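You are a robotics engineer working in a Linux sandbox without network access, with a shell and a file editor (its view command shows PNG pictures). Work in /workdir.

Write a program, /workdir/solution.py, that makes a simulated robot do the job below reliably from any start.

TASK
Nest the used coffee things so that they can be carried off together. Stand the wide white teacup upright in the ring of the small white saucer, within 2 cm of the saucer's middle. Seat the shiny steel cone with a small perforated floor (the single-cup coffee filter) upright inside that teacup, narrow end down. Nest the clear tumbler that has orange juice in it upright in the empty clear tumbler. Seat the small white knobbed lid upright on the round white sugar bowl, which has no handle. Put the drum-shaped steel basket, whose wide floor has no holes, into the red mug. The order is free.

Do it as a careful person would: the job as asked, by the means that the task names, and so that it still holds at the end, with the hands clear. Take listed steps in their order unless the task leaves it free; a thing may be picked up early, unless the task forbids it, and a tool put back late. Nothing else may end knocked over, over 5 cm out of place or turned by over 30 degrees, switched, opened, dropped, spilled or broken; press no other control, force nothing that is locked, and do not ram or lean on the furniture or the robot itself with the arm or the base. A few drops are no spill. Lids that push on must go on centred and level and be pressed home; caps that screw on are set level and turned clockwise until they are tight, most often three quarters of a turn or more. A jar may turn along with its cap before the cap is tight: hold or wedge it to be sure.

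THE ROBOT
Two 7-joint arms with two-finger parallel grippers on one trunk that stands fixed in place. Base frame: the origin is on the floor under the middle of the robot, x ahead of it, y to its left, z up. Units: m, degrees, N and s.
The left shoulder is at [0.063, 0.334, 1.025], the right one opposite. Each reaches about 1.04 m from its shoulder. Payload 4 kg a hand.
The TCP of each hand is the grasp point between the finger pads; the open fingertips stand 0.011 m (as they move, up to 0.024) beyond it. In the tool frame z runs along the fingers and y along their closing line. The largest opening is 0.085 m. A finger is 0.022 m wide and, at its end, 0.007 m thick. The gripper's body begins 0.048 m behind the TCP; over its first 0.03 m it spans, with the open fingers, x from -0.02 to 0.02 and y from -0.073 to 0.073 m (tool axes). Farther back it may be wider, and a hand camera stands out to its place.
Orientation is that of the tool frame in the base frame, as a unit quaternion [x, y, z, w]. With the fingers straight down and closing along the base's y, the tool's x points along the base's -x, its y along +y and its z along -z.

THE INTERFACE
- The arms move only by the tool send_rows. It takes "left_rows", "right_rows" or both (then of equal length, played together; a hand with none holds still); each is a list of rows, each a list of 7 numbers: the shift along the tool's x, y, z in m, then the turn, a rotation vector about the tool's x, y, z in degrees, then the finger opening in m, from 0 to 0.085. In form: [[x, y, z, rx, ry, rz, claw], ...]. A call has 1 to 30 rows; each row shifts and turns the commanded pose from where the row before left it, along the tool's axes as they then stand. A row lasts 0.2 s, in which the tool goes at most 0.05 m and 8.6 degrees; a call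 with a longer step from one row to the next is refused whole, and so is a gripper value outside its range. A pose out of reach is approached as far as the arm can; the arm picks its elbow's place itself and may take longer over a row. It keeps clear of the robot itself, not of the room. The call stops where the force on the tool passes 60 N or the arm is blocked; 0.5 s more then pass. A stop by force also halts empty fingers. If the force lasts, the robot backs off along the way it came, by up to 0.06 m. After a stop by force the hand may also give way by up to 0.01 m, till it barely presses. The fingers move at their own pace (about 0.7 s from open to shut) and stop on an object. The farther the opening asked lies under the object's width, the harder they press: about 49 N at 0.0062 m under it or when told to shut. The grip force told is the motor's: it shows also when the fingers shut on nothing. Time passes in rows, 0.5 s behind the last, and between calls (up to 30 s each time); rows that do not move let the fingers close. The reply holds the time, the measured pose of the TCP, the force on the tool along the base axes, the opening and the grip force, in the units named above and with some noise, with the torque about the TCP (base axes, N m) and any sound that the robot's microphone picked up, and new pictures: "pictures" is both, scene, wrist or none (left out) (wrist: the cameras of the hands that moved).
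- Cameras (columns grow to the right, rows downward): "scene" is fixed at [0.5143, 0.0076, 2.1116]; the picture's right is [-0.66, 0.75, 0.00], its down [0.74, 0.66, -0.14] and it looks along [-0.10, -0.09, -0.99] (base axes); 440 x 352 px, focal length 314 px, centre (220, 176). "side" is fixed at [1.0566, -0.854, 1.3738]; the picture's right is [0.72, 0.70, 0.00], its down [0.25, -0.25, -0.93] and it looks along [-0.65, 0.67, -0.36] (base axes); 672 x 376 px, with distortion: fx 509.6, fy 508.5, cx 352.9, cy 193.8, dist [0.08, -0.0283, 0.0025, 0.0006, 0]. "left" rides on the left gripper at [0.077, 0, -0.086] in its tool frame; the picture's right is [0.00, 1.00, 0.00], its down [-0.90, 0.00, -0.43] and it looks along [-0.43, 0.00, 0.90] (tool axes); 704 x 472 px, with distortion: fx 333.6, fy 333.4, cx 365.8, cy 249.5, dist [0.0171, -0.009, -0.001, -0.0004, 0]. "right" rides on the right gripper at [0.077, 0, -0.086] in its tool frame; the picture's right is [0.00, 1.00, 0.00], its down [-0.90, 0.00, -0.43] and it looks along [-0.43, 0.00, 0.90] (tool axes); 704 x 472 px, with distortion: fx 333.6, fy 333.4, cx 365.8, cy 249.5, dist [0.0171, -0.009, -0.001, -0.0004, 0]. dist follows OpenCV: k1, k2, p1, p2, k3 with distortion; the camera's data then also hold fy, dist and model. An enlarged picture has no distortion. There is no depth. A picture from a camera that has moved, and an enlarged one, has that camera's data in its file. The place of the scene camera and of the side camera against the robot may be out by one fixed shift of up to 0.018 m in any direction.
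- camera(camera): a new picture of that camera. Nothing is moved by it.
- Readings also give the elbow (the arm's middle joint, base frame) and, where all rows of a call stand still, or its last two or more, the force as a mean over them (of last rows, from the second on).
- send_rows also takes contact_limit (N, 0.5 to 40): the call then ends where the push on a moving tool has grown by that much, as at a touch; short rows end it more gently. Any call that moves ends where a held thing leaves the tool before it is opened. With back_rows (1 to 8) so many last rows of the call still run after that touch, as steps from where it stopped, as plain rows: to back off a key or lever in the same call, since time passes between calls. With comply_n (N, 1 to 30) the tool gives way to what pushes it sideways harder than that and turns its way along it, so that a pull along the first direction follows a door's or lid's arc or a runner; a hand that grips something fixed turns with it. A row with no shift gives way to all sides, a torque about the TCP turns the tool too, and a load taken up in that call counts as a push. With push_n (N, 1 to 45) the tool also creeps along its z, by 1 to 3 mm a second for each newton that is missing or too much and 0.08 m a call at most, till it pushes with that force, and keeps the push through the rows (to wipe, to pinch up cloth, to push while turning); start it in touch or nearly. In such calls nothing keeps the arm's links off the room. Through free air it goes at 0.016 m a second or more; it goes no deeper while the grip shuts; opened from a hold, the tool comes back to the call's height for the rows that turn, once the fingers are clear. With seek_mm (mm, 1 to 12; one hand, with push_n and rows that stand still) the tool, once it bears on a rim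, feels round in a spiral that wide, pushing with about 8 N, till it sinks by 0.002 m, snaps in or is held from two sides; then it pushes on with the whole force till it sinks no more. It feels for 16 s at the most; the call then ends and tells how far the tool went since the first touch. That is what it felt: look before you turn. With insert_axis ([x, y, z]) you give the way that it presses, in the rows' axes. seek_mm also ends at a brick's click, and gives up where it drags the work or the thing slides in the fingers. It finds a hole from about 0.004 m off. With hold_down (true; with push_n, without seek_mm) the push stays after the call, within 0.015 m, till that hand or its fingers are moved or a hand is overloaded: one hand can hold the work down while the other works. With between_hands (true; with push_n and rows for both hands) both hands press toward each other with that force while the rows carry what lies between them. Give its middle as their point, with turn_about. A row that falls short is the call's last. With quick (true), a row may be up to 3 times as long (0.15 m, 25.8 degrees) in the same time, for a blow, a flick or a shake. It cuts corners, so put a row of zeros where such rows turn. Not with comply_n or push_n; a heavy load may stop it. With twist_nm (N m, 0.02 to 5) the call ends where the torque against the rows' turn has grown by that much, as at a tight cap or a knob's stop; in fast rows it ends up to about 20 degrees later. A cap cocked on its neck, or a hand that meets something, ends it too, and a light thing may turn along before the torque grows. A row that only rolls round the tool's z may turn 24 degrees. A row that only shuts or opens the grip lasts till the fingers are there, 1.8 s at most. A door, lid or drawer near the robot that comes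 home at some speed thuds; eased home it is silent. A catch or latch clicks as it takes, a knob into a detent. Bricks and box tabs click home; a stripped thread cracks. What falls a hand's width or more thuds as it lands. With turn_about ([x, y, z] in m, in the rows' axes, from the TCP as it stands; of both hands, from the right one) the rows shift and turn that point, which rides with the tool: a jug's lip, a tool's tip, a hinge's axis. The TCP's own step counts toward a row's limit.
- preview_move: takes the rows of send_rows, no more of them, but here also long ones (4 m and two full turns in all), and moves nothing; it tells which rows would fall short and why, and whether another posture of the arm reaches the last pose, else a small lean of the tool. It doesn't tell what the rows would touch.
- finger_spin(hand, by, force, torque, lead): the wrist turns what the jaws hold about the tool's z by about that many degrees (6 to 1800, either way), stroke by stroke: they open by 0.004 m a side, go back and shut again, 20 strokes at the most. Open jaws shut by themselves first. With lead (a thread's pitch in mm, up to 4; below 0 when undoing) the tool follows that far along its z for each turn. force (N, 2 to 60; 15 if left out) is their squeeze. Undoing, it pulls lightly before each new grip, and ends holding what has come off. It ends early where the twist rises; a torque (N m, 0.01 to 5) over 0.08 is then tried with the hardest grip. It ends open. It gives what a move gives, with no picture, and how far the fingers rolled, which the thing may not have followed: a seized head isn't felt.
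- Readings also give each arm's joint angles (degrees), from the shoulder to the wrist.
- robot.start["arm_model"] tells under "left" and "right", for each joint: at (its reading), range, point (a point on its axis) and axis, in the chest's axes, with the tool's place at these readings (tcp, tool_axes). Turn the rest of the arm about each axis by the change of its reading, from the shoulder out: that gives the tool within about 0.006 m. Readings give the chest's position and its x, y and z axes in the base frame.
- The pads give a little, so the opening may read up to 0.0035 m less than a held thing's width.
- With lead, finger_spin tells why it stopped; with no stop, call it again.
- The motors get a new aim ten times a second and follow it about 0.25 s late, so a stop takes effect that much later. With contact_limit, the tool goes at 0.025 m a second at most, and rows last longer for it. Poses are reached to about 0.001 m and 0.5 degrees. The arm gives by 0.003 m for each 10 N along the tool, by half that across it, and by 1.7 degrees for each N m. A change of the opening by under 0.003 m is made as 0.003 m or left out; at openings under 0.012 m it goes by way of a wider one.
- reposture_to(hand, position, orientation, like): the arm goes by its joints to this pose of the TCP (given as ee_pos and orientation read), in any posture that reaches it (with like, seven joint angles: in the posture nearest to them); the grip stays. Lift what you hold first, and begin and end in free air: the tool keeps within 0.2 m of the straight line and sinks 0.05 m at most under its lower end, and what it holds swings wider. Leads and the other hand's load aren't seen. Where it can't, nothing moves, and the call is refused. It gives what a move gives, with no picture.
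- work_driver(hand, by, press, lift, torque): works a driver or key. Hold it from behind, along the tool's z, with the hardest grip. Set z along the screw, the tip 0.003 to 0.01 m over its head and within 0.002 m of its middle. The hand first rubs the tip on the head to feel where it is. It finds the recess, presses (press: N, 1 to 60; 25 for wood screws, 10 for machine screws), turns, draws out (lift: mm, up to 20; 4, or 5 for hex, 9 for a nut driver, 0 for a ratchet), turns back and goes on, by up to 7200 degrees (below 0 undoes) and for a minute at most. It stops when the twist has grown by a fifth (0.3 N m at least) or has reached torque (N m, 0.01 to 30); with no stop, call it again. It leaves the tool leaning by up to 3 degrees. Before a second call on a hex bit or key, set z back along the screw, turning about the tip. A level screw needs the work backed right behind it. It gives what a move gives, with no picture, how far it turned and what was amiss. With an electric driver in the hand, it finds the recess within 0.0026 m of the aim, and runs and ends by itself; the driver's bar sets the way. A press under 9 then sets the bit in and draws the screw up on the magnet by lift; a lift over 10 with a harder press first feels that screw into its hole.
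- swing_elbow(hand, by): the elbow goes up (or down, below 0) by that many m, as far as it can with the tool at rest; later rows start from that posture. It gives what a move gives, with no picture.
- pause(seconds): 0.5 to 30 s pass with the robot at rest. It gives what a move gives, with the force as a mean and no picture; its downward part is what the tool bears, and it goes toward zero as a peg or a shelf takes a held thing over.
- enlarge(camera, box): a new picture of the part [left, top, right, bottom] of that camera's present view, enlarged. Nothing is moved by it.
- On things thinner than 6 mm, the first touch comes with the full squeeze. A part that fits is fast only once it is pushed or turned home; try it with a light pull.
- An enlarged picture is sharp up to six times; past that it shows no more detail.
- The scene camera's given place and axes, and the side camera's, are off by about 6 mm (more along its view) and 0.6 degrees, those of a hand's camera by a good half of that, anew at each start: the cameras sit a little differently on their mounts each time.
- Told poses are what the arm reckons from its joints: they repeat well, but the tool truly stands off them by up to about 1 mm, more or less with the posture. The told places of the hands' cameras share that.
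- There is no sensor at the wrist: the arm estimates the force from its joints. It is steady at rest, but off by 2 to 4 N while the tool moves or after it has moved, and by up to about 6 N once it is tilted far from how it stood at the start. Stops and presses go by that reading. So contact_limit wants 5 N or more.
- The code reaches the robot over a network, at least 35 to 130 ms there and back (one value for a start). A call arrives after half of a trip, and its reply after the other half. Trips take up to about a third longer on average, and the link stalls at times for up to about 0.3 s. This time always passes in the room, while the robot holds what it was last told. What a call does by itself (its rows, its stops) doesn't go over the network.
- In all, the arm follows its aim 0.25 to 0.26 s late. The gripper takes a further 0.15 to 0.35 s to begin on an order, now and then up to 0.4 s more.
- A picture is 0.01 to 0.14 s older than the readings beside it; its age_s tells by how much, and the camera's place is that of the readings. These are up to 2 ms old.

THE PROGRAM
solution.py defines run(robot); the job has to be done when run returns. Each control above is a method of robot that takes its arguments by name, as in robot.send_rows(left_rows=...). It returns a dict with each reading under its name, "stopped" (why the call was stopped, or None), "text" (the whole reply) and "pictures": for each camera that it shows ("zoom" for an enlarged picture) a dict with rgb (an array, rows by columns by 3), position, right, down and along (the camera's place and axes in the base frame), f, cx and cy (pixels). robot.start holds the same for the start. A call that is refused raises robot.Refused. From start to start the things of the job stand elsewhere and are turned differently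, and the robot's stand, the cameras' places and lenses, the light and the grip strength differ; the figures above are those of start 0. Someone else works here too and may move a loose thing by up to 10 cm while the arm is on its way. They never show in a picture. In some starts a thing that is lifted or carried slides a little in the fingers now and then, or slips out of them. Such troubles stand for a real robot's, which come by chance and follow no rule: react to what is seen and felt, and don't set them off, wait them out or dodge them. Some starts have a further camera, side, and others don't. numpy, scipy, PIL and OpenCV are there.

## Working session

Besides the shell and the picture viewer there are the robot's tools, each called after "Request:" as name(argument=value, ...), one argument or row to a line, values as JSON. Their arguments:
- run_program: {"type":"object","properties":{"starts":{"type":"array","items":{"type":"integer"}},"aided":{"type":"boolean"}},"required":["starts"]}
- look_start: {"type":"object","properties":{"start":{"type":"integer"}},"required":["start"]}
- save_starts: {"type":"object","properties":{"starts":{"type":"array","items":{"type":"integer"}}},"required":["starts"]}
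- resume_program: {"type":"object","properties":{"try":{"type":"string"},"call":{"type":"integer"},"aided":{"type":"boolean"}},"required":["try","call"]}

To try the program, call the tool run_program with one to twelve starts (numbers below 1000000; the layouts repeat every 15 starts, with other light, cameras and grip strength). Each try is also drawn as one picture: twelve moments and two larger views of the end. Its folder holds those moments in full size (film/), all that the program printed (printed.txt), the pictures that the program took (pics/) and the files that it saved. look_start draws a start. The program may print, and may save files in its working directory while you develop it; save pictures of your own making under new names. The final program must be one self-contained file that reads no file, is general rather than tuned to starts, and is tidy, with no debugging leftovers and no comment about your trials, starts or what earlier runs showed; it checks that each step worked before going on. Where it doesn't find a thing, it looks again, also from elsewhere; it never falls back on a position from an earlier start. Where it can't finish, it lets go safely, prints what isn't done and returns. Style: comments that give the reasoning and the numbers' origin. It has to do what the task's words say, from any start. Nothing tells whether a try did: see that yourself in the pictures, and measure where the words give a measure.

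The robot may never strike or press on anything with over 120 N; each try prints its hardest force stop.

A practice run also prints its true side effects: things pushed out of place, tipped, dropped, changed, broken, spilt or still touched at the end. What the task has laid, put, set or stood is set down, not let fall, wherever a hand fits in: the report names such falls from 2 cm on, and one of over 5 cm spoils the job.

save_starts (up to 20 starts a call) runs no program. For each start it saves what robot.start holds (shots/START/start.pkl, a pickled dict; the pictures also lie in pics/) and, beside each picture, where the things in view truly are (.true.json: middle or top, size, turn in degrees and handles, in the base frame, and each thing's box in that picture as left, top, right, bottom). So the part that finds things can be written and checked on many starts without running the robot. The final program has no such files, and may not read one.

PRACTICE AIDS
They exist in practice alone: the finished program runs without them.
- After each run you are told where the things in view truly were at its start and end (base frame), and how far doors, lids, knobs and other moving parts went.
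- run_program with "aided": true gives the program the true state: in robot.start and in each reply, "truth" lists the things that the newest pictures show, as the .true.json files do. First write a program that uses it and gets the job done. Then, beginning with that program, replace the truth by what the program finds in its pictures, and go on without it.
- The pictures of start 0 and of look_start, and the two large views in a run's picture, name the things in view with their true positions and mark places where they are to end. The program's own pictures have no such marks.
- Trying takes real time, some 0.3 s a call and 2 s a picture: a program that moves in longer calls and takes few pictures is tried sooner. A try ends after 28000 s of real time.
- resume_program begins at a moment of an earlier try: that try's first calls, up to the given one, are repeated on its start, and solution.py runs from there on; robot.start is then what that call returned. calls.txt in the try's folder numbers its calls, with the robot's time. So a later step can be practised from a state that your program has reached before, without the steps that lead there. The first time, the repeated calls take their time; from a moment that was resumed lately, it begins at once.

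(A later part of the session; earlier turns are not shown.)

```bash
cd /workdir; mkdir -p tools view; python3 -c "
import json,glob,pickle
for s in range(15):
    print('--- start',s)
    seen={}
    for cam in ['scene','side','left','right']:
        try: t=json.load(open(f'shots/{s}/pics/000_{cam}.true.json'))
        except: continue
        for th in t['things']:
            k=(th['name'],tuple(th.get('centre',th.get('top'))))
            if k not in seen: seen[k]=th; th['cams']=[]
            seen[k]['cams'].append(cam)
    for k,th in sorted(seen.items()):
        print('  ',th['name'].ljust(22),th.get('centre',th.get('top')),th['size'],th['yaw'],th.get('tilt'),th.get('foot_top_z'),th.get('handles'),th['cams'])
    d=pickle.load(open(f'shots/{s}/start.pkl','rb'))
    print('  ',d['left_ee_pos'],d['right_ee_pos'],d['chest position'])
    for c,p in d['pictures'].items(): print('   ',c,p['position'],p['along'],p['f'],p['cx'],p['cy'],p['rgb'].shape)
"
```

```text
--- start 0
   blind filter basket    [0.643, -0.087, 0.922] [0.069, 0.069, 0.023] -84.0 0 [0.91, 0.933] None ['scene', 'side', 'left', 'right']
   mug                    [0.55, -0.573, 0.957] [0.116, 0.078, 0.095] -174.0 0 [0.91, 1.005] [[0.497, -0.578, 0.965]] ['scene', 'side', 'left', 'right']
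   saucer                 [0.645, 0.253, 0.92] [0.15, 0.148, 0.02] -50.0 0 [0.91, 0.93] None ['scene', 'side', 'left', 'right']
   single filter basket   [0.48, 0.199, 0.923] [0.069, 0.069, 0.026] -100.0 0 [0.91, 0.936] None ['scene', 'side', 'left', 'right']
   sugar bowl             [0.634, 0.049, 0.942] [0.089, 0.089, 0.065] 65.0 0 [0.91, 0.975] None ['scene', 'side', 'left', 'right']
   sugar bowl lid         [0.481, -0.026, 0.928] [0.078, 0.078, 0.036] 36.0 0 [0.91, 0.946] [[0.481, -0.026, 0.942]] ['scene', 'side', 'left', 'right']
   teacup                 [0.485, 0.399, 0.941] [0.112, 0.086, 0.062] -90.0 0 [0.91, 0.972] [[0.485, 0.346, 0.95]] ['scene', 'side', 'left', 'right']
   teacup                 [0.485, 0.411, 0.917] [0.035, 0.035] -90.0 None None None ['scene', 'side', 'left', 'right']
   tumbler                [0.481, -0.442, 0.956] [0.08, 0.078, 0.092] -146.0 0 [0.91, 1.002] None ['scene', 'side', 'left', 'right']
   tumbler                [0.555, -0.194, 0.956] [0.08, 0.078, 0.092] 64.0 0 [0.91, 1.002] None ['scene', 'side', 'left', 'right']
   [0.3311, 0.1786, 1.1963] [0.3489, -0.1413, 1.1958] [-0.0002, -0.0001, 1.0249]
    scene [0.5143 0.0076 2.1116] [-0.1036 -0.0915 -0.9904] 313.5 220.0 176.0 (352, 440, 3)
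    right [ 0.272  -0.141   1.2817] [ 4.291e-01  1.000e-04 -9.032e-01] 333.6 365.8 249.5 (472, 704, 3)
    left [0.2538 0.1781 1.2821] [ 0.4318  0.0021 -0.902 ] 333.6 365.8 249.5 (472, 704, 3)
    side [ 1.0566 -0.854   1.3738] [-0.6529  0.6687 -0.3557] 509.6 352.9 193.8 (376, 672, 3)
--- start 1
   blind filter basket    [0.668, -0.179, 0.922] [0.069, 0.069, 0.023] -117.0 0 [0.91, 0.933] None ['scene', 'side', 'left', 'right']
   mug                    [0.683, -0.319, 0.957] [0.116, 0.078, 0.095] 42.0 0 [0.91, 1.005] [[0.723, -0.283, 0.965]] ['scene', 'side', 'left', 'right']
   saucer                 [0.654, 0.212, 0.92] [0.15, 0.148, 0.02] 103.0 0 [0.91, 0.93] None ['scene', 'side', 'left', 'right']
   single filter basket   [0.557, 0.039, 0.923] [0.069, 0.069, 0.026] -105.0 0 [0.91, 0.936] None ['scene', 'side', 'left', 'right']
   sugar bowl             [0.662, -0.07, 0.942] [0.089, 0.089, 0.065] -175.0 0 [0.91, 0.975] None ['scene', 'side', 'left', 'right']
   sugar bowl lid         [0.51, -0.084, 0.928] [0.078, 0.078, 0.036] 13.0 0 [0.91, 0.946] [[0.51, -0.084, 0.942]] ['scene', 'side', 'left', 'right']
   teacup                 [0.473, 0.188, 0.941] [0.112, 0.086, 0.062] -90.0 0 [0.91, 0.972] [[0.473, 0.136, 0.95]] ['scene', 'side', 'left', 'right']
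   teacup                 [0.473, 0.2, 0.917] [0.035, 0.035] -90.0 None None None ['scene', 'side', 'left', 'right']
   tumbler                [0.476, -0.23, 0.956] [0.08, 0.078, 0.092] -169.0 0 [0.91, 1.002] None ['scene', 'side', 'left', 'right']
   tumbler                [0.586, -0.554, 0.956] [0.08, 0.078, 0.092] 171.0 0 [0.91, 1.002] None ['scene', 'side', 'left', 'right']
   [0.3565, 0.1216, 1.196] [0.3223, -0.1941, 1.2204] [-0.0001, -0.0001, 1.0247]
    scene [0.6243 0.0894 2.0084] [-0.1614 -0.1315 -0.9781] 358.8 220.0 176.0 (352, 440, 3)
    right [ 0.2458 -0.1938  1.3065] [ 0.4293 -0.0013 -0.9032] 333.6 365.8 249.5 (472, 704, 3)
    left [0.2799 0.1209 1.2815] [ 4.304e-01 -9.000e-04 -9.026e-01] 333.6 365.8 249.5 (472, 704, 3)
    side [ 0.9368 -0.9279  1.3384] [-0.4414  0.8365 -0.3247] 454.1 352.9 193.8 (376, 672, 3)
--- start 2
   blind filter basket    [0.57, -0.25, 0.922] [0.069, 0.069, 0.023] -90.0 0 [0.91, 0.933] None ['scene', 'side', 'left', 'right']
   mug                    [0.494, -0.49, 0.957] [0.116, 0.078, 0.095] -54.0 0 [0.91, 1.005] [[0.525, -0.534, 0.965]] ['scene', 'side', 'left', 'right']
   saucer                 [0.522, 0.191, 0.92] [0.15, 0.148, 0.02] 0.0 0 [0.91, 0.93] None ['scene', 'side', 'left', 'right']
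   single filter basket   [0.388, 0.072, 0.923] [0.069, 0.069, 0.026] -169.0 0 [0.91, 0.936] None ['scene', 'side', 'left', 'right']
   sugar bowl             [0.547, -0.008, 0.942] [0.089, 0.089, 0.065] -71.0 0 [0.91, 0.975] None ['scene', 'side', 'left', 'right']
   sugar bowl lid         [0.41, -0.07, 0.928] [0.078, 0.078, 0.036] -90.0 0 [0.91, 0.946] [[0.41, -0.07, 0.942]] ['scene', 'side', 'left', 'right']
   teacup                 [0.375, 0.248, 0.941] [0.112, 0.086, 0.062] -90.0 0 [0.91, 0.972] [[0.375, 0.196, 0.95]] ['scene', 'side', 'left', 'right']
   teacup                 [0.375, 0.26, 0.917] [0.035, 0.035] -90.0 None None None ['scene', 'side', 'left', 'right']
   tumbler                [0.457, -0.319, 0.956] [0.08, 0.078, 0.092] -105.0 0 [0.91, 1.002] None ['scene', 'side', 'left', 'right']
   tumbler                [0.477, -0.186, 0.956] [0.08, 0.078, 0.092] 99.0 0 [0.91, 1.002] None ['scene', 'side', 'left', 'right']
   [0.3701, 0.0707, 1.1958] [0.3228, -0.1929, 1.2189] [-0.0, 0.0001, 1.0248]
    scene [ 0.7368 -0.1517  1.9625] [-0.3815  0.0159 -0.9242] 364.5 220.0 176.0 (352, 440, 3)
    right [ 0.2463 -0.1929  1.3047] [ 0.4305 -0.0029 -0.9026] 333.6 365.8 249.5 (472, 704, 3)
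    left [0.2936 0.0699 1.2814] [ 0.4305 -0.0011 -0.9026] 333.6 365.8 249.5 (472, 704, 3)
    side [ 0.4928 -1.0043  1.3579] [-0.1497  0.9215 -0.3583] 462.0 352.9 193.8 (376, 672, 3)
--- start 3
   blind filter basket    [0.587, -0.176, 0.922] [0.069, 0.069, 0.023] 151.0 0 [0.91, 0.933] None ['scene', 'side', 'left', 'right']
   mug                    [0.445, -0.437, 0.957] [0.116, 0.078, 0.095] 103.0 0 [0.91, 1.005] [[0.433, -0.384, 0.965]] ['scene', 'side', 'left', 'right']
   saucer                 [0.572, 0.196, 0.92] [0.15, 0.148, 0.02] -179.0 0 [0.91, 0.93] None ['scene', 'side', 'left', 'right']
   single filter basket   [0.436, 0.122, 0.923] [0.069, 0.069, 0.026] 163.0 0 [0.91, 0.936] None ['scene', 'side', 'left', 'right']
   sugar bowl             [0.584, 0.03, 0.942] [0.089, 0.089, 0.065] -126.0 0 [0.91, 0.975] None ['scene', 'side', 'left', 'right']
   sugar bowl lid         [0.441, 0.01, 0.928] [0.078, 0.078, 0.036] -55.0 0 [0.91, 0.946] [[0.441, 0.01, 0.942]] ['scene', 'side', 'left', 'right']
   teacup                 [0.549, 0.385, 0.941] [0.112, 0.086, 0.062] -90.0 0 [0.91, 0.972] [[0.549, 0.333, 0.95]] ['scene', 'side', 'left', 'right']
   teacup                 [0.549, 0.397, 0.917] [0.035, 0.035] -90.0 None None None ['scene', 'side', 'left', 'right']
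   tumbler                [0.433, -0.182, 0.956] [0.08, 0.078, 0.092] -66.0 0 [0.91, 1.002] None ['scene', 'side', 'left', 'right']
   tumbler                [0.578, -0.377, 0.956] [0.08, 0.078, 0.092] -139.0 0 [0.91, 1.002] None ['scene', 'side', 'left', 'right']
   [0.339, 0.1625, 1.2289] [0.3382, -0.1648, 1.2241] [0.0002, 0.0001, 1.0249]
    scene [0.7221 0.0583 2.0014] [-0.3636 -0.1128 -0.9247] 341.3 220.0 176.0 (352, 440, 3)
    right [ 0.2614 -0.165   1.3095] [ 0.4321  0.0011 -0.9018] 333.6 365.8 249.5 (472, 704, 3)
    left [0.2616 0.1633 1.3146] [ 4.325e-01  1.000e-04 -9.016e-01] 333.6 365.8 249.5 (472, 704, 3)
    side [0.4435 0.8514 1.4254] [-0.0476 -0.8925 -0.4485] 357.7 352.9 193.8 (376, 672, 3)
--- start 4
   blind filter basket    [0.603, -0.088, 0.922] [0.069, 0.069, 0.023] 113.0 0 [0.91, 0.933] None ['scene', 'side', 'left', 'right']
   mug                    [0.595, -0.29, 0.957] [0.116, 0.078, 0.095] -155.0 0 [0.91, 1.005] [[0.546, -0.312, 0.965]] ['scene', 'side', 'left', 'right']
   saucer                 [0.669, 0.279, 0.92] [0.15, 0.148, 0.02] -88.0 0 [0.91, 0.93] None ['scene', 'side', 'left', 'right']
   single filter basket   [0.449, 0.158, 0.923] [0.069, 0.069, 0.026] 78.0 0 [0.91, 0.936] None ['scene', 'side', 'left', 'right']
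   sugar bowl             [0.6, 0.03, 0.942] [0.089, 0.089, 0.065] -90.0 0 [0.91, 0.975] None ['scene', 'side', 'left', 'right']
   sugar bowl lid         [0.478, 0.044, 0.928] [0.078, 0.078, 0.036] -144.0 0 [0.91, 0.946] [[0.478, 0.044, 0.942]] ['scene', 'side', 'left', 'right']
   teacup                 [0.447, 0.538, 0.941] [0.112, 0.086, 0.062] -90.0 0 [0.91, 0.972] [[0.447, 0.486, 0.95]] ['scene', 'side', 'left', 'right']
   teacup                 [0.447, 0.55, 0.917] [0.035, 0.035] -90.0 None None None ['scene', 'side', 'left', 'right']
   tumbler                [0.446, -0.113, 0.956] [0.08, 0.078, 0.092] 73.0 0 [0.91, 1.002] None ['scene', 'side', 'left', 'right']
   tumbler                [0.481, -0.452, 0.956] [0.08, 0.078, 0.092] -17.0 0 [0.91, 1.002] None ['scene', 'side', 'left', 'right']
   [0.3331, 0.1744, 1.1958] [0.3653, -0.0879, 1.1967] [-0.0, -0.0001, 1.0248]
    scene [ 0.5037 -0.0951  2.115 ] [-0.036   0.1434 -0.989 ] 267.6 220.0 176.0 (352, 440, 3)
    right [ 0.2884 -0.088   1.2827] [ 4.296e-01  9.000e-04 -9.030e-01] 333.6 365.8 249.5 (472, 704, 3)
    left [0.2568 0.1746 1.2818] [ 4.272e-01 -5.000e-04 -9.041e-01] 333.6 365.8 249.5 (472, 704, 3)
    side [ 0.1706 -1.2057  1.5291] [ 0.2293  0.8896 -0.3951] 509.6 352.9 193.8 (376, 672, 3)
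--- start 5
   blind filter basket    [0.626, -0.219, 0.922] [0.069, 0.069, 0.023] -3.0 0 [0.91, 0.933] None ['scene', 'side', 'left', 'right']
   mug                    [0.55, -0.366, 0.957] [0.116, 0.078, 0.095] 9.0 0 [0.91, 1.005] [[0.602, -0.357, 0.965]] ['scene', 'side', 'left', 'right']
   saucer                 [0.578, 0.157, 0.92] [0.15, 0.148, 0.02] 5.0 0 [0.91, 0.93] None ['scene', 'side', 'left', 'right']
   single filter basket   [0.432, 0.061, 0.923] [0.069, 0.069, 0.026] -26.0 0 [0.91, 0.936] None ['scene', 'side', 'left', 'right']
   sugar bowl             [0.584, -0.018, 0.942] [0.089, 0.089, 0.065] -33.0 0 [0.91, 0.975] None ['scene', 'side', 'left', 'right']
   sugar bowl lid         [0.46, -0.07, 0.928] [0.078, 0.078, 0.036] -90.0 0 [0.91, 0.946] [[0.46, -0.07, 0.942]] ['scene', 'side', 'left', 'right']
   teacup                 [0.444, 0.386, 0.941] [0.112, 0.086, 0.062] -90.0 0 [0.91, 0.972] [[0.444, 0.334, 0.95]] ['scene', 'side', 'left', 'right']
   teacup                 [0.444, 0.398, 0.917] [0.035, 0.035] -90.0 None None None ['scene', 'side', 'left', 'right']
   tumbler                [0.477, -0.492, 0.956] [0.08, 0.078, 0.092] 140.0 0 [0.91, 1.002] None ['scene', 'side', 'left', 'right']
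   tumbler                [0.519, -0.17, 0.956] [0.08, 0.078, 0.092] 5.0 0 [0.91, 1.002] None ['scene', 'side', 'left', 'right']
   [0.3573, 0.1188, 1.1956] [0.3358, -0.1706, 1.1961] [-0.0001, -0.0001, 1.0249]
    scene [ 0.6504 -0.1255  2.0452] [-0.2574  0.1182 -0.9591] 371.7 220.0 176.0 (352, 440, 3)
    right [ 0.2587 -0.1707  1.2822] [ 0.4301  0.001  -0.9028] 333.6 365.8 249.5 (472, 704, 3)
    left [0.2797 0.1182 1.2816] [ 0.429   0.0038 -0.9033] 333.6 365.8 249.5 (472, 704, 3)
    side [ 0.5959 -0.9268  1.4549] [-0.2015  0.8536 -0.4803] 401.4 352.9 193.8 (376, 672, 3)
--- start 6
   blind filter basket    [0.622, -0.158, 0.922] [0.069, 0.069, 0.023] 95.0 0 [0.91, 0.933] None ['scene', 'side', 'left', 'right']
   mug                    [0.566, -0.619, 0.957] [0.116, 0.078, 0.095] 71.0 0 [0.91, 1.005] [[0.583, -0.568, 0.965]] ['scene', 'side', 'left', 'right']
   saucer                 [0.58, 0.18, 0.92] [0.15, 0.148, 0.02] -90.0 0 [0.91, 0.93] None ['scene', 'side', 'left', 'right']
   single filter basket   [0.449, 0.059, 0.923] [0.069, 0.069, 0.026] -79.0 0 [0.91, 0.936] None ['scene', 'side', 'left', 'right']
   sugar bowl             [0.58, -0.04, 0.942] [0.089, 0.089, 0.065] 5.0 0 [0.91, 0.975] None ['scene', 'side', 'left', 'right']
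   sugar bowl lid         [0.423, -0.077, 0.928] [0.078, 0.078, 0.036] -170.0 0 [0.91, 0.946] [[0.423, -0.077, 0.942]] ['scene', 'side', 'left', 'right']
   teacup                 [0.428, 0.287, 0.941] [0.112, 0.086, 0.062] -90.0 0 [0.91, 0.972] [[0.428, 0.235, 0.95]] ['scene', 'side', 'left', 'right']
   teacup                 [0.428, 0.299, 0.917] [0.035, 0.035] -90.0 None None None ['scene', 'side', 'left', 'right']
   tumbler                [0.453, -0.47, 0.956] [0.08, 0.078, 0.092] -74.0 0 [0.91, 1.002] None ['scene', 'side', 'left', 'right']
   tumbler                [0.489, -0.219, 0.956] [0.08, 0.078, 0.092] -173.0 0 [0.91, 1.002] None ['scene', 'side', 'left', 'right']
   [0.3549, 0.1241, 1.196] [0.3691, -0.2747, 1.1964] [-0.0001, -0.0, 1.0248]
    scene [ 0.6958 -0.318   2.0683] [-0.2408  0.0935 -0.9661] 341.6 220.0 176.0 (352, 440, 3)
    right [ 0.2922 -0.2749  1.2821] [ 0.4341  0.0012 -0.9009] 333.6 365.8 249.5 (472, 704, 3)
    left [0.2789 0.1244 1.2819] [ 0.4331  0.0012 -0.9013] 333.6 365.8 249.5 (472, 704, 3)
    side [ 0.5    -1.131   1.3697] [-0.0633  0.9262 -0.3717] 471.7 352.9 193.8 (376, 672, 3)
--- start 7
   blind filter basket    [0.609, -0.098, 0.922] [0.069, 0.069, 0.023] 114.0 0 [0.91, 0.933] None ['scene', 'side', 'left', 'right']
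   mug                    [0.505, -0.371, 0.957] [0.116, 0.078, 0.095] -30.0 0 [0.91, 1.005] [[0.552, -0.398, 0.965]] ['scene', 'side', 'left', 'right']
   saucer                 [0.654, 0.388, 0.92] [0.15, 0.148, 0.02] -172.0 0 [0.91, 0.93] None ['scene', 'side', 'left', 'right']
   single filter basket   [0.602, 0.144, 0.923] [0.069, 0.069, 0.026] -81.0 0 [0.91, 0.936] None ['scene', 'side', 'left', 'right']
   sugar bowl             [0.567, 0.027, 0.942] [0.089, 0.089, 0.065] 15.0 0 [0.91, 0.975] None ['scene', 'side', 'left', 'right']
   sugar bowl lid         [0.436, 0.049, 0.928] [0.078, 0.078, 0.036] -126.0 0 [0.91, 0.946] [[0.436, 0.049, 0.942]] ['scene', 'side', 'left', 'right']
   teacup                 [0.455, 0.646, 0.941] [0.112, 0.086, 0.062] -90.0 0 [0.91, 0.972] [[0.455, 0.594, 0.95]] ['scene', 'side', 'left', 'right']
   teacup                 [0.455, 0.658, 0.917] [0.035, 0.035] -90.0 None None None ['scene', 'side', 'left', 'right']
   tumbler                [0.437, -0.244, 0.956] [0.08, 0.078, 0.092] -14.0 0 [0.91, 1.002] None ['scene', 'side', 'left', 'right']
   tumbler                [0.46, -0.112, 0.956] [0.08, 0.078, 0.092] -144.0 0 [0.91, 1.002] None ['scene', 'side', 'left', 'right']
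   [0.3842, 0.2526, 1.196] [0.361, -0.1058, 1.2338] [0.0001, -0.0001, 1.0248]
    scene [0.4323 0.2672 2.1553] [-0.0745 -0.1273 -0.9891] 253.5 220.0 176.0 (352, 440, 3)
    right [ 0.2843 -0.106   1.3198] [ 0.4306 -0.0016 -0.9025] 333.6 365.8 249.5 (472, 704, 3)
    left [0.307  0.2537 1.2819] [ 0.4306 -0.0012 -0.9025] 333.6 365.8 249.5 (472, 704, 3)
    side [ 0.9283 -0.7409  1.4396] [-0.5676  0.7061 -0.4235] 465.5 352.9 193.8 (376, 672, 3)
--- start 8
   blind filter basket    [0.62, -0.239, 0.922] [0.069, 0.069, 0.023] -3.0 0 [0.91, 0.933] None ['scene', 'side', 'left', 'right']
   mug                    [0.531, -0.555, 0.957] [0.116, 0.078, 0.095] 33.0 0 [0.91, 1.005] [[0.576, -0.526, 0.965]] ['scene', 'side', 'left', 'right']
   saucer                 [0.58, 0.18, 0.92] [0.15, 0.148, 0.02] -90.0 0 [0.91, 0.93] None ['scene', 'side', 'left', 'right']
   single filter basket   [0.614, 0.041, 0.923] [0.069, 0.069, 0.026] -49.0 0 [0.91, 0.936] None ['scene', 'side', 'left', 'right']
   sugar bowl             [0.594, -0.123, 0.942] [0.089, 0.089, 0.065] 4.0 0 [0.91, 0.975] None ['scene', 'side', 'left', 'right']
   sugar bowl lid         [0.443, 0.032, 0.928] [0.078, 0.078, 0.036] -89.0 0 [0.91, 0.946] [[0.443, 0.032, 0.942]] ['scene', 'side', 'left', 'right']
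   teacup                 [0.536, 0.519, 0.941] [0.112, 0.086, 0.062] -90.0 0 [0.91, 0.972] [[0.536, 0.466, 0.95]] ['scene', 'side', 'left', 'right']
   teacup                 [0.536, 0.531, 0.917] [0.035, 0.035] -90.0 None None None ['scene', 'side', 'left', 'right']
   tumbler                [0.49, -0.188, 0.956] [0.08, 0.078, 0.092] -179.0 0 [0.91, 1.002] None ['scene', 'side', 'left', 'right']
   tumbler                [0.629, -0.404, 0.956] [0.08, 0.078, 0.092] -150.0 0 [0.91, 1.002] None ['scene', 'side', 'left', 'right']
   [0.3432, 0.1539, 1.1963] [0.3253, -0.1887, 1.1961] [-0.0001, -0.0001, 1.0248]
    scene [0.4795 0.3191 2.126 ] [-0.0605 -0.2814 -0.9577] 243.8 220.0 176.0 (352, 440, 3)
    right [ 0.2487 -0.1887  1.282 ] [ 0.4316  0.0018 -0.9021] 333.6 365.8 249.5 (472, 704, 3)
    left [0.2662 0.153  1.2821] [ 4.323e-01  3.000e-04 -9.017e-01] 333.6 365.8 249.5 (472, 704, 3)
    side [ 0.5541 -1.0525  1.3339] [-0.1697  0.93   -0.3261] 445.9 352.9 193.8 (376, 672, 3)
--- start 9
   blind filter basket    [0.655, -0.145, 0.922] [0.069, 0.069, 0.023] 147.0 0 [0.91, 0.933] None ['scene', 'side', 'left', 'right']
   mug                    [0.635, -0.333, 0.957] [0.116, 0.078, 0.095] 4.0 0 [0.91, 1.005] [[0.688, -0.329, 0.965]] ['scene', 'side', 'left', 'right']
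   saucer                 [0.506, 0.295, 0.92] [0.15, 0.148, 0.02] 90.0 0 [0.91, 0.93] None ['scene', 'side', 'left', 'right']
   single filter basket   [0.553, 0.086, 0.923] [0.069, 0.069, 0.026] 147.0 0 [0.91, 0.936] None ['scene', 'side', 'left', 'right']
   sugar bowl             [0.67, 0.043, 0.942] [0.089, 0.089, 0.065] 3.0 0 [0.91, 0.975] None ['scene', 'side', 'left', 'right']
   sugar bowl lid         [0.51, -0.02, 0.928] [0.078, 0.078, 0.036] -90.0 0 [0.91, 0.946] [[0.51, -0.02, 0.942]] ['scene', 'side', 'left', 'right']
   teacup                 [0.631, 0.483, 0.941] [0.112, 0.086, 0.062] -90.0 0 [0.91, 0.972] [[0.631, 0.43, 0.95]] ['scene', 'side', 'left', 'right']
   teacup                 [0.631, 0.495, 0.917] [0.035, 0.035] -90.0 None None None ['scene', 'side', 'left', 'right']
   tumbler                [0.497, -0.129, 0.956] [0.08, 0.078, 0.092] 117.0 0 [0.91, 1.002] None ['scene', 'side', 'left', 'right']
   tumbler                [0.524, -0.485, 0.956] [0.08, 0.078, 0.092] -161.0 0 [0.91, 1.002] None ['scene', 'side', 'left', 'right']
   [0.3046, 0.581, 1.1964] [0.3586, -0.1131, 1.1961] [-0.0, 0.0001, 1.0249]
    scene [0.817  0.2161 2.0663] [-0.337  -0.1143 -0.9345] 322.4 220.0 176.0 (352, 440, 3)
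    right [ 0.2818 -0.1131  1.2821] [ 4.314e-01  2.000e-04 -9.022e-01] 333.6 365.8 249.5 (472, 704, 3)
    left [0.2273 0.5819 1.2823] [ 4.333e-01  2.000e-04 -9.012e-01] 333.6 365.8 249.5 (472, 704, 3)
    side [ 0.1653 -0.9144  1.3592] [ 0.3994  0.8506 -0.3419] 468.9 352.9 193.8 (376, 672, 3)
--- start 10
   blind filter basket    [0.611, -0.189, 0.922] [0.069, 0.069, 0.023] -51.0 0 [0.91, 0.933] None ['scene', 'side', 'left', 'right']
   mug                    [0.585, -0.462, 0.957] [0.116, 0.078, 0.095] -36.0 0 [0.91, 1.005] [[0.629, -0.493, 0.965]] ['scene', 'side', 'left', 'right']
   saucer                 [0.487, 0.4, 0.92] [0.15, 0.148, 0.02] -42.0 0 [0.91, 0.93] None ['scene', 'side', 'left', 'right']
   single filter basket   [0.574, 0.039, 0.923] [0.069, 0.069, 0.026] -158.0 0 [0.91, 0.936] None ['scene', 'side', 'left', 'right']
   sugar bowl             [0.609, -0.072, 0.942] [0.089, 0.089, 0.065] -97.0 0 [0.91, 0.975] None ['scene', 'side', 'left', 'right']
   sugar bowl lid         [0.513, 0.203, 0.928] [0.078, 0.078, 0.036] -21.0 0 [0.91, 0.946] [[0.513, 0.203, 0.942]] ['scene', 'side', 'left', 'right']
   teacup                 [0.537, 0.575, 0.941] [0.112, 0.086, 0.062] -90.0 0 [0.91, 0.972] [[0.537, 0.522, 0.95]] ['scene', 'side', 'left', 'right']
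   teacup                 [0.537, 0.587, 0.917] [0.035, 0.035] -90.0 None None None ['scene', 'side', 'left', 'right']
   tumbler                [0.445, -0.403, 0.956] [0.08, 0.078, 0.092] -107.0 0 [0.91, 1.002] None ['scene', 'side', 'left', 'right']
   tumbler                [0.466, -0.128, 0.956] [0.08, 0.078, 0.092] -75.0 0 [0.91, 1.002] None ['scene', 'side', 'left', 'right']
   [0.3864, 0.2496, 1.1955] [0.3622, -0.1004, 1.1954] [-0.0, 0.0001, 1.0248]
    scene [0.5268 0.4205 2.1124] [-0.1036 -0.3051 -0.9467] 258.2 220.0 176.0 (352, 440, 3)
    right [ 0.2855 -0.1003  1.2814] [ 0.4291  0.0011 -0.9033] 333.6 365.8 249.5 (472, 704, 3)
    left [0.3089 0.25   1.2816] [ 0.4306  0.0012 -0.9025] 333.6 365.8 249.5 (472, 704, 3)
    side [-0.0609  0.9078  1.4934] [ 0.5957 -0.6854 -0.4188] 450.6 352.9 193.8 (376, 672, 3)
--- start 11
   blind filter basket    [0.618, -0.169, 0.922] [0.069, 0.069, 0.023] -84.0 0 [0.91, 0.933] None ['scene', 'side', 'left', 'right']
   mug                    [0.586, -0.464, 0.957] [0.116, 0.078, 0.095] 27.0 0 [0.91, 1.005] [[0.633, -0.439, 0.965]] ['scene', 'side', 'left', 'right']
   saucer                 [0.458, 0.301, 0.92] [0.15, 0.148, 0.02] -82.0 0 [0.91, 0.93] None ['scene', 'side', 'left', 'right']
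   single filter basket   [0.569, 0.083, 0.923] [0.069, 0.069, 0.026] -94.0 0 [0.91, 0.936] None ['scene', 'side', 'left', 'right']
   sugar bowl             [0.455, 0.152, 0.942] [0.089, 0.089, 0.065] -4.0 0 [0.91, 0.975] None ['scene', 'side', 'left', 'right']
   sugar bowl lid         [0.451, -0.02, 0.928] [0.078, 0.078, 0.036] -1.0 0 [0.91, 0.946] [[0.451, -0.02, 0.942]] ['scene', 'side', 'left', 'right']
   teacup                 [0.445, 0.489, 0.941] [0.112, 0.086, 0.062] -90.0 0 [0.91, 0.972] [[0.445, 0.437, 0.95]] ['scene', 'side', 'left', 'right']
   teacup                 [0.445, 0.501, 0.917] [0.035, 0.035] -90.0 None None None ['scene', 'side', 'left', 'right']
   tumbler                [0.441, -0.421, 0.956] [0.08, 0.078, 0.092] -19.0 0 [0.91, 1.002] None ['scene', 'side', 'left', 'right']
   tumbler                [0.455, -0.159, 0.956] [0.08, 0.078, 0.092] 72.0 0 [0.91, 1.002] None ['scene', 'side', 'left', 'right']
   [0.339, 0.163, 1.196] [0.3616, -0.1044, 1.1962] [0.0001, 0.0, 1.0248]
    scene [0.6338 0.1197 2.1199] [-0.248  -0.1386 -0.9588] 315.1 220.0 176.0 (352, 440, 3)
    right [ 0.2845 -0.1045  1.2822] [ 4.306e-01  5.000e-04 -9.025e-01] 333.6 365.8 249.5 (472, 704, 3)
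    left [0.2616 0.1626 1.2817] [ 4.300e-01  3.000e-04 -9.028e-01] 333.6 365.8 249.5 (472, 704, 3)
    side [ 0.6878 -0.9149  1.472 ] [-0.3425  0.7983 -0.4954] 386.3 352.9 193.8 (376, 672, 3)
--- start 12
   blind filter basket    [0.673, -0.151, 0.922] [0.069, 0.069, 0.023] -80.0 0 [0.91, 0.933] None ['scene', 'side', 'left', 'right']
   mug                    [0.494, -0.415, 0.957] [0.116, 0.078, 0.095] -173.0 0 [0.91, 1.005] [[0.441, -0.422, 0.965]] ['scene', 'side', 'left', 'right']
   saucer                 [0.737, 0.223, 0.92] [0.15, 0.148, 0.02] -91.0 0 [0.91, 0.93] None ['scene', 'side', 'left', 'right']
   single filter basket   [0.502, 0.141, 0.923] [0.069, 0.069, 0.026] 131.0 0 [0.91, 0.936] None ['scene', 'side', 'left', 'right']
   sugar bowl             [0.672, 0.018, 0.942] [0.089, 0.089, 0.065] -179.0 0 [0.91, 0.975] None ['scene', 'side', 'left', 'right']
   sugar bowl lid         [0.559, 0.0, 0.928] [0.078, 0.078, 0.036] -111.0 0 [0.91, 0.946] [[0.559, 0.0, 0.942]] ['scene', 'side', 'left', 'right']
   teacup                 [0.613, 0.372, 0.941] [0.112, 0.086, 0.062] -90.0 0 [0.91, 0.972] [[0.613, 0.319, 0.95]] ['scene', 'side', 'left', 'right']
   teacup                 [0.613, 0.384, 0.917] [0.035, 0.035] -90.0 None None None ['scene', 'side', 'left', 'right']
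   tumbler                [0.52, -0.138, 0.956] [0.08, 0.078, 0.092] -127.0 0 [0.91, 1.002] None ['scene', 'side', 'left', 'right']
   tumbler                [0.655, -0.394, 0.956] [0.08, 0.078, 0.092] 166.0 0 [0.91, 1.002] None ['scene', 'side', 'left', 'right']
   [0.3559, 0.1221, 1.1959] [0.3477, -0.1437, 1.1959] [0.0001, -0.0001, 1.0248]
    scene [0.5817 0.0873 2.0526] [-0.1371 -0.124  -0.9828] 294.5 220.0 176.0 (352, 440, 3)
    right [ 0.2709 -0.1437  1.282 ] [ 0.4318 -0.0017 -0.902 ] 333.6 365.8 249.5 (472, 704, 3)
    left [0.279  0.1215 1.2818] [ 0.432  -0.002  -0.9018] 333.6 365.8 249.5 (472, 704, 3)
    side [ 0.971  -0.7853  1.4235] [-0.5531  0.7111 -0.4341] 467.4 352.9 193.8 (376, 672, 3)
--- start 13
   blind filter basket    [0.516, -0.137, 0.922] [0.069, 0.069, 0.023] -22.0 0 [0.91, 0.933] None ['scene', 'side', 'left', 'right']
   mug                    [0.605, -0.39, 0.957] [0.116, 0.078, 0.095] -75.0 0 [0.91, 1.005] [[0.619, -0.442, 0.965]] ['scene', 'side', 'left', 'right']
   saucer                 [0.58, 0.28, 0.92] [0.15, 0.148, 0.02] -90.0 0 [0.91, 0.93] None ['scene', 'side', 'left', 'right']
   single filter basket   [0.472, -0.011, 0.923] [0.069, 0.069, 0.026] 105.0 0 [0.91, 0.936] None ['scene', 'side', 'left', 'right']
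   sugar bowl             [0.595, 0.054, 0.942] [0.089, 0.089, 0.065] 25.0 0 [0.91, 0.975] None ['scene', 'side', 'left', 'right']
   sugar bowl lid         [0.622, -0.07, 0.928] [0.078, 0.078, 0.036] -99.0 0 [0.91, 0.946] [[0.622, -0.07, 0.942]] ['scene', 'side', 'left', 'right']
   teacup                 [0.492, 0.46, 0.941] [0.112, 0.086, 0.062] -90.0 0 [0.91, 0.972] [[0.492, 0.407, 0.95]] ['scene', 'side', 'left', 'right']
   teacup                 [0.492, 0.472, 0.917] [0.035, 0.035] -90.0 None None None ['scene', 'side', 'left', 'right']
   tumbler                [0.418, -0.131, 0.956] [0.08, 0.078, 0.092] -90.0 0 [0.91, 1.002] None ['scene', 'side', 'left', 'right']
   tumbler                [0.452, -0.239, 0.956] [0.08, 0.078, 0.092] 83.0 0 [0.91, 1.002] None ['scene', 'side', 'left', 'right']
   [0.3509, 0.1351, 1.1959] [0.3503, -0.1372, 1.1962] [0.0001, 0.0, 1.0247]
    scene [0.5259 0.0703 2.1016] [-0.1023 -0.0619 -0.9928] 336.7 220.0 176.0 (352, 440, 3)
    right [ 0.2734 -0.1371  1.2821] [ 4.302e-01  4.000e-04 -9.028e-01] 333.6 365.8 249.5 (472, 704, 3)
    left [0.2734 0.1349 1.2818] [ 0.4303  0.0012 -0.9027] 333.6 365.8 249.5 (472, 704, 3)
    side [ 0.616  -0.8929  1.3987] [-0.2304  0.8808 -0.4136] 441.8 352.9 193.8 (376, 672, 3)
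--- start 14
   blind filter basket    [0.609, -0.076, 0.922] [0.069, 0.069, 0.023] 42.0 0 [0.91, 0.933] None ['scene', 'side', 'left', 'right']
   mug                    [0.477, -0.482, 0.957] [0.116, 0.078, 0.095] 9.0 0 [0.91, 1.005] [[0.53, -0.474, 0.965]] ['scene', 'side', 'left', 'right']
   saucer                 [0.564, 0.288, 0.92] [0.15, 0.148, 0.02] -177.0 0 [0.91, 0.93] None ['scene', 'side', 'left', 'right']
   single filter basket   [0.467, 0.145, 0.923] [0.069, 0.069, 0.026] -175.0 0 [0.91, 0.936] None ['scene', 'side', 'left', 'right']
   sugar bowl             [0.619, 0.115, 0.942] [0.089, 0.089, 0.065] 6.0 0 [0.91, 0.975] None ['scene', 'side', 'left', 'right']
   sugar bowl lid         [0.482, -0.004, 0.928] [0.078, 0.078, 0.036] 148.0 0 [0.91, 0.946] [[0.482, -0.004, 0.942]] ['scene', 'side', 'left', 'right']
   teacup                 [0.611, 0.563, 0.941] [0.112, 0.086, 0.062] -90.0 0 [0.91, 0.972] [[0.611, 0.51, 0.95]] ['scene', 'side', 'left', 'right']
   teacup                 [0.611, 0.575, 0.917] [0.035, 0.035] -90.0 None None None ['scene', 'side', 'left', 'right']
   tumbler                [0.451, -0.122, 0.956] [0.08, 0.078, 0.092] 23.0 0 [0.91, 1.002] None ['scene', 'side', 'left', 'right']
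   tumbler                [0.567, -0.228, 0.956] [0.08, 0.078, 0.092] -85.0 0 [0.91, 1.002] None ['scene', 'side', 'left', 'right']
   [0.3251, 0.1888, 1.1961] [0.3707, -0.0653, 1.196] [-0.0, 0.0, 1.0248]
    scene [0.5627 0.2194 2.1588] [-0.1311 -0.1576 -0.9788] 245.2 220.0 176.0 (352, 440, 3)
    right [ 0.2936 -0.0652  1.2822] [ 4.301e-01  7.000e-04 -9.028e-01] 333.6 365.8 249.5 (472, 704, 3)
    left [0.2473 0.1891 1.282 ] [ 4.297e-01  4.000e-04 -9.029e-01] 333.6 365.8 249.5 (472, 704, 3)
    side [ 0.3334 -0.9564  1.4431] [ 0.0468  0.8964 -0.4407] 422.2 352.9 193.8 (376, 672, 3)
```

```bash
cd /workdir; python3 -c "
import cv2,numpy as np
for cam in ['scene','side']:
    ims=[cv2.imread(f'shots/{s}/pics/000_{cam}.png') for s in range(15)]
    print([i.shape for i in ims])
    H=max(i.shape[0] for i in ims);W=max(i.shape[1] for i in ims)
    ims=[cv2.copyMakeBorder(i,0,H-i.shape[0],0,W-i.shape[1],0) for i in ims]+[np.zeros((H,W,3),np.uint8)]
    m=np.vstack([np.hstack(ims[r*4:r*4+4]) for r in range(4)])
    if cam=='side': m=cv2.resize(m,None,fx=.7,fy=.7,interpolation=cv2.INTER_AREA)
    cv2.imwrite(f'view/all_{cam}.png',m)
"
```

```text
[(352, 440, 3), (352, 440, 3), (352, 440, 3), (352, 440, 3), (352, 440, 3), (352, 440, 3), (352, 440, 3), (352, 440, 3), (352, 440, 3), (352, 440, 3), (352, 440, 3), (352, 440, 3), (352, 440, 3), (352, 440, 3), (352, 440, 3)]
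[(376, 672, 3), (376, 672, 3), (376, 672, 3), (376, 672, 3), (376, 672, 3), (376, 672, 3), (376, 672, 3), (376, 672, 3), (376, 672, 3), (376, 672, 3), (376, 672, 3), (376, 672, 3), (376, 672, 3), (376, 672, 3), (376, 672, 3)]
```

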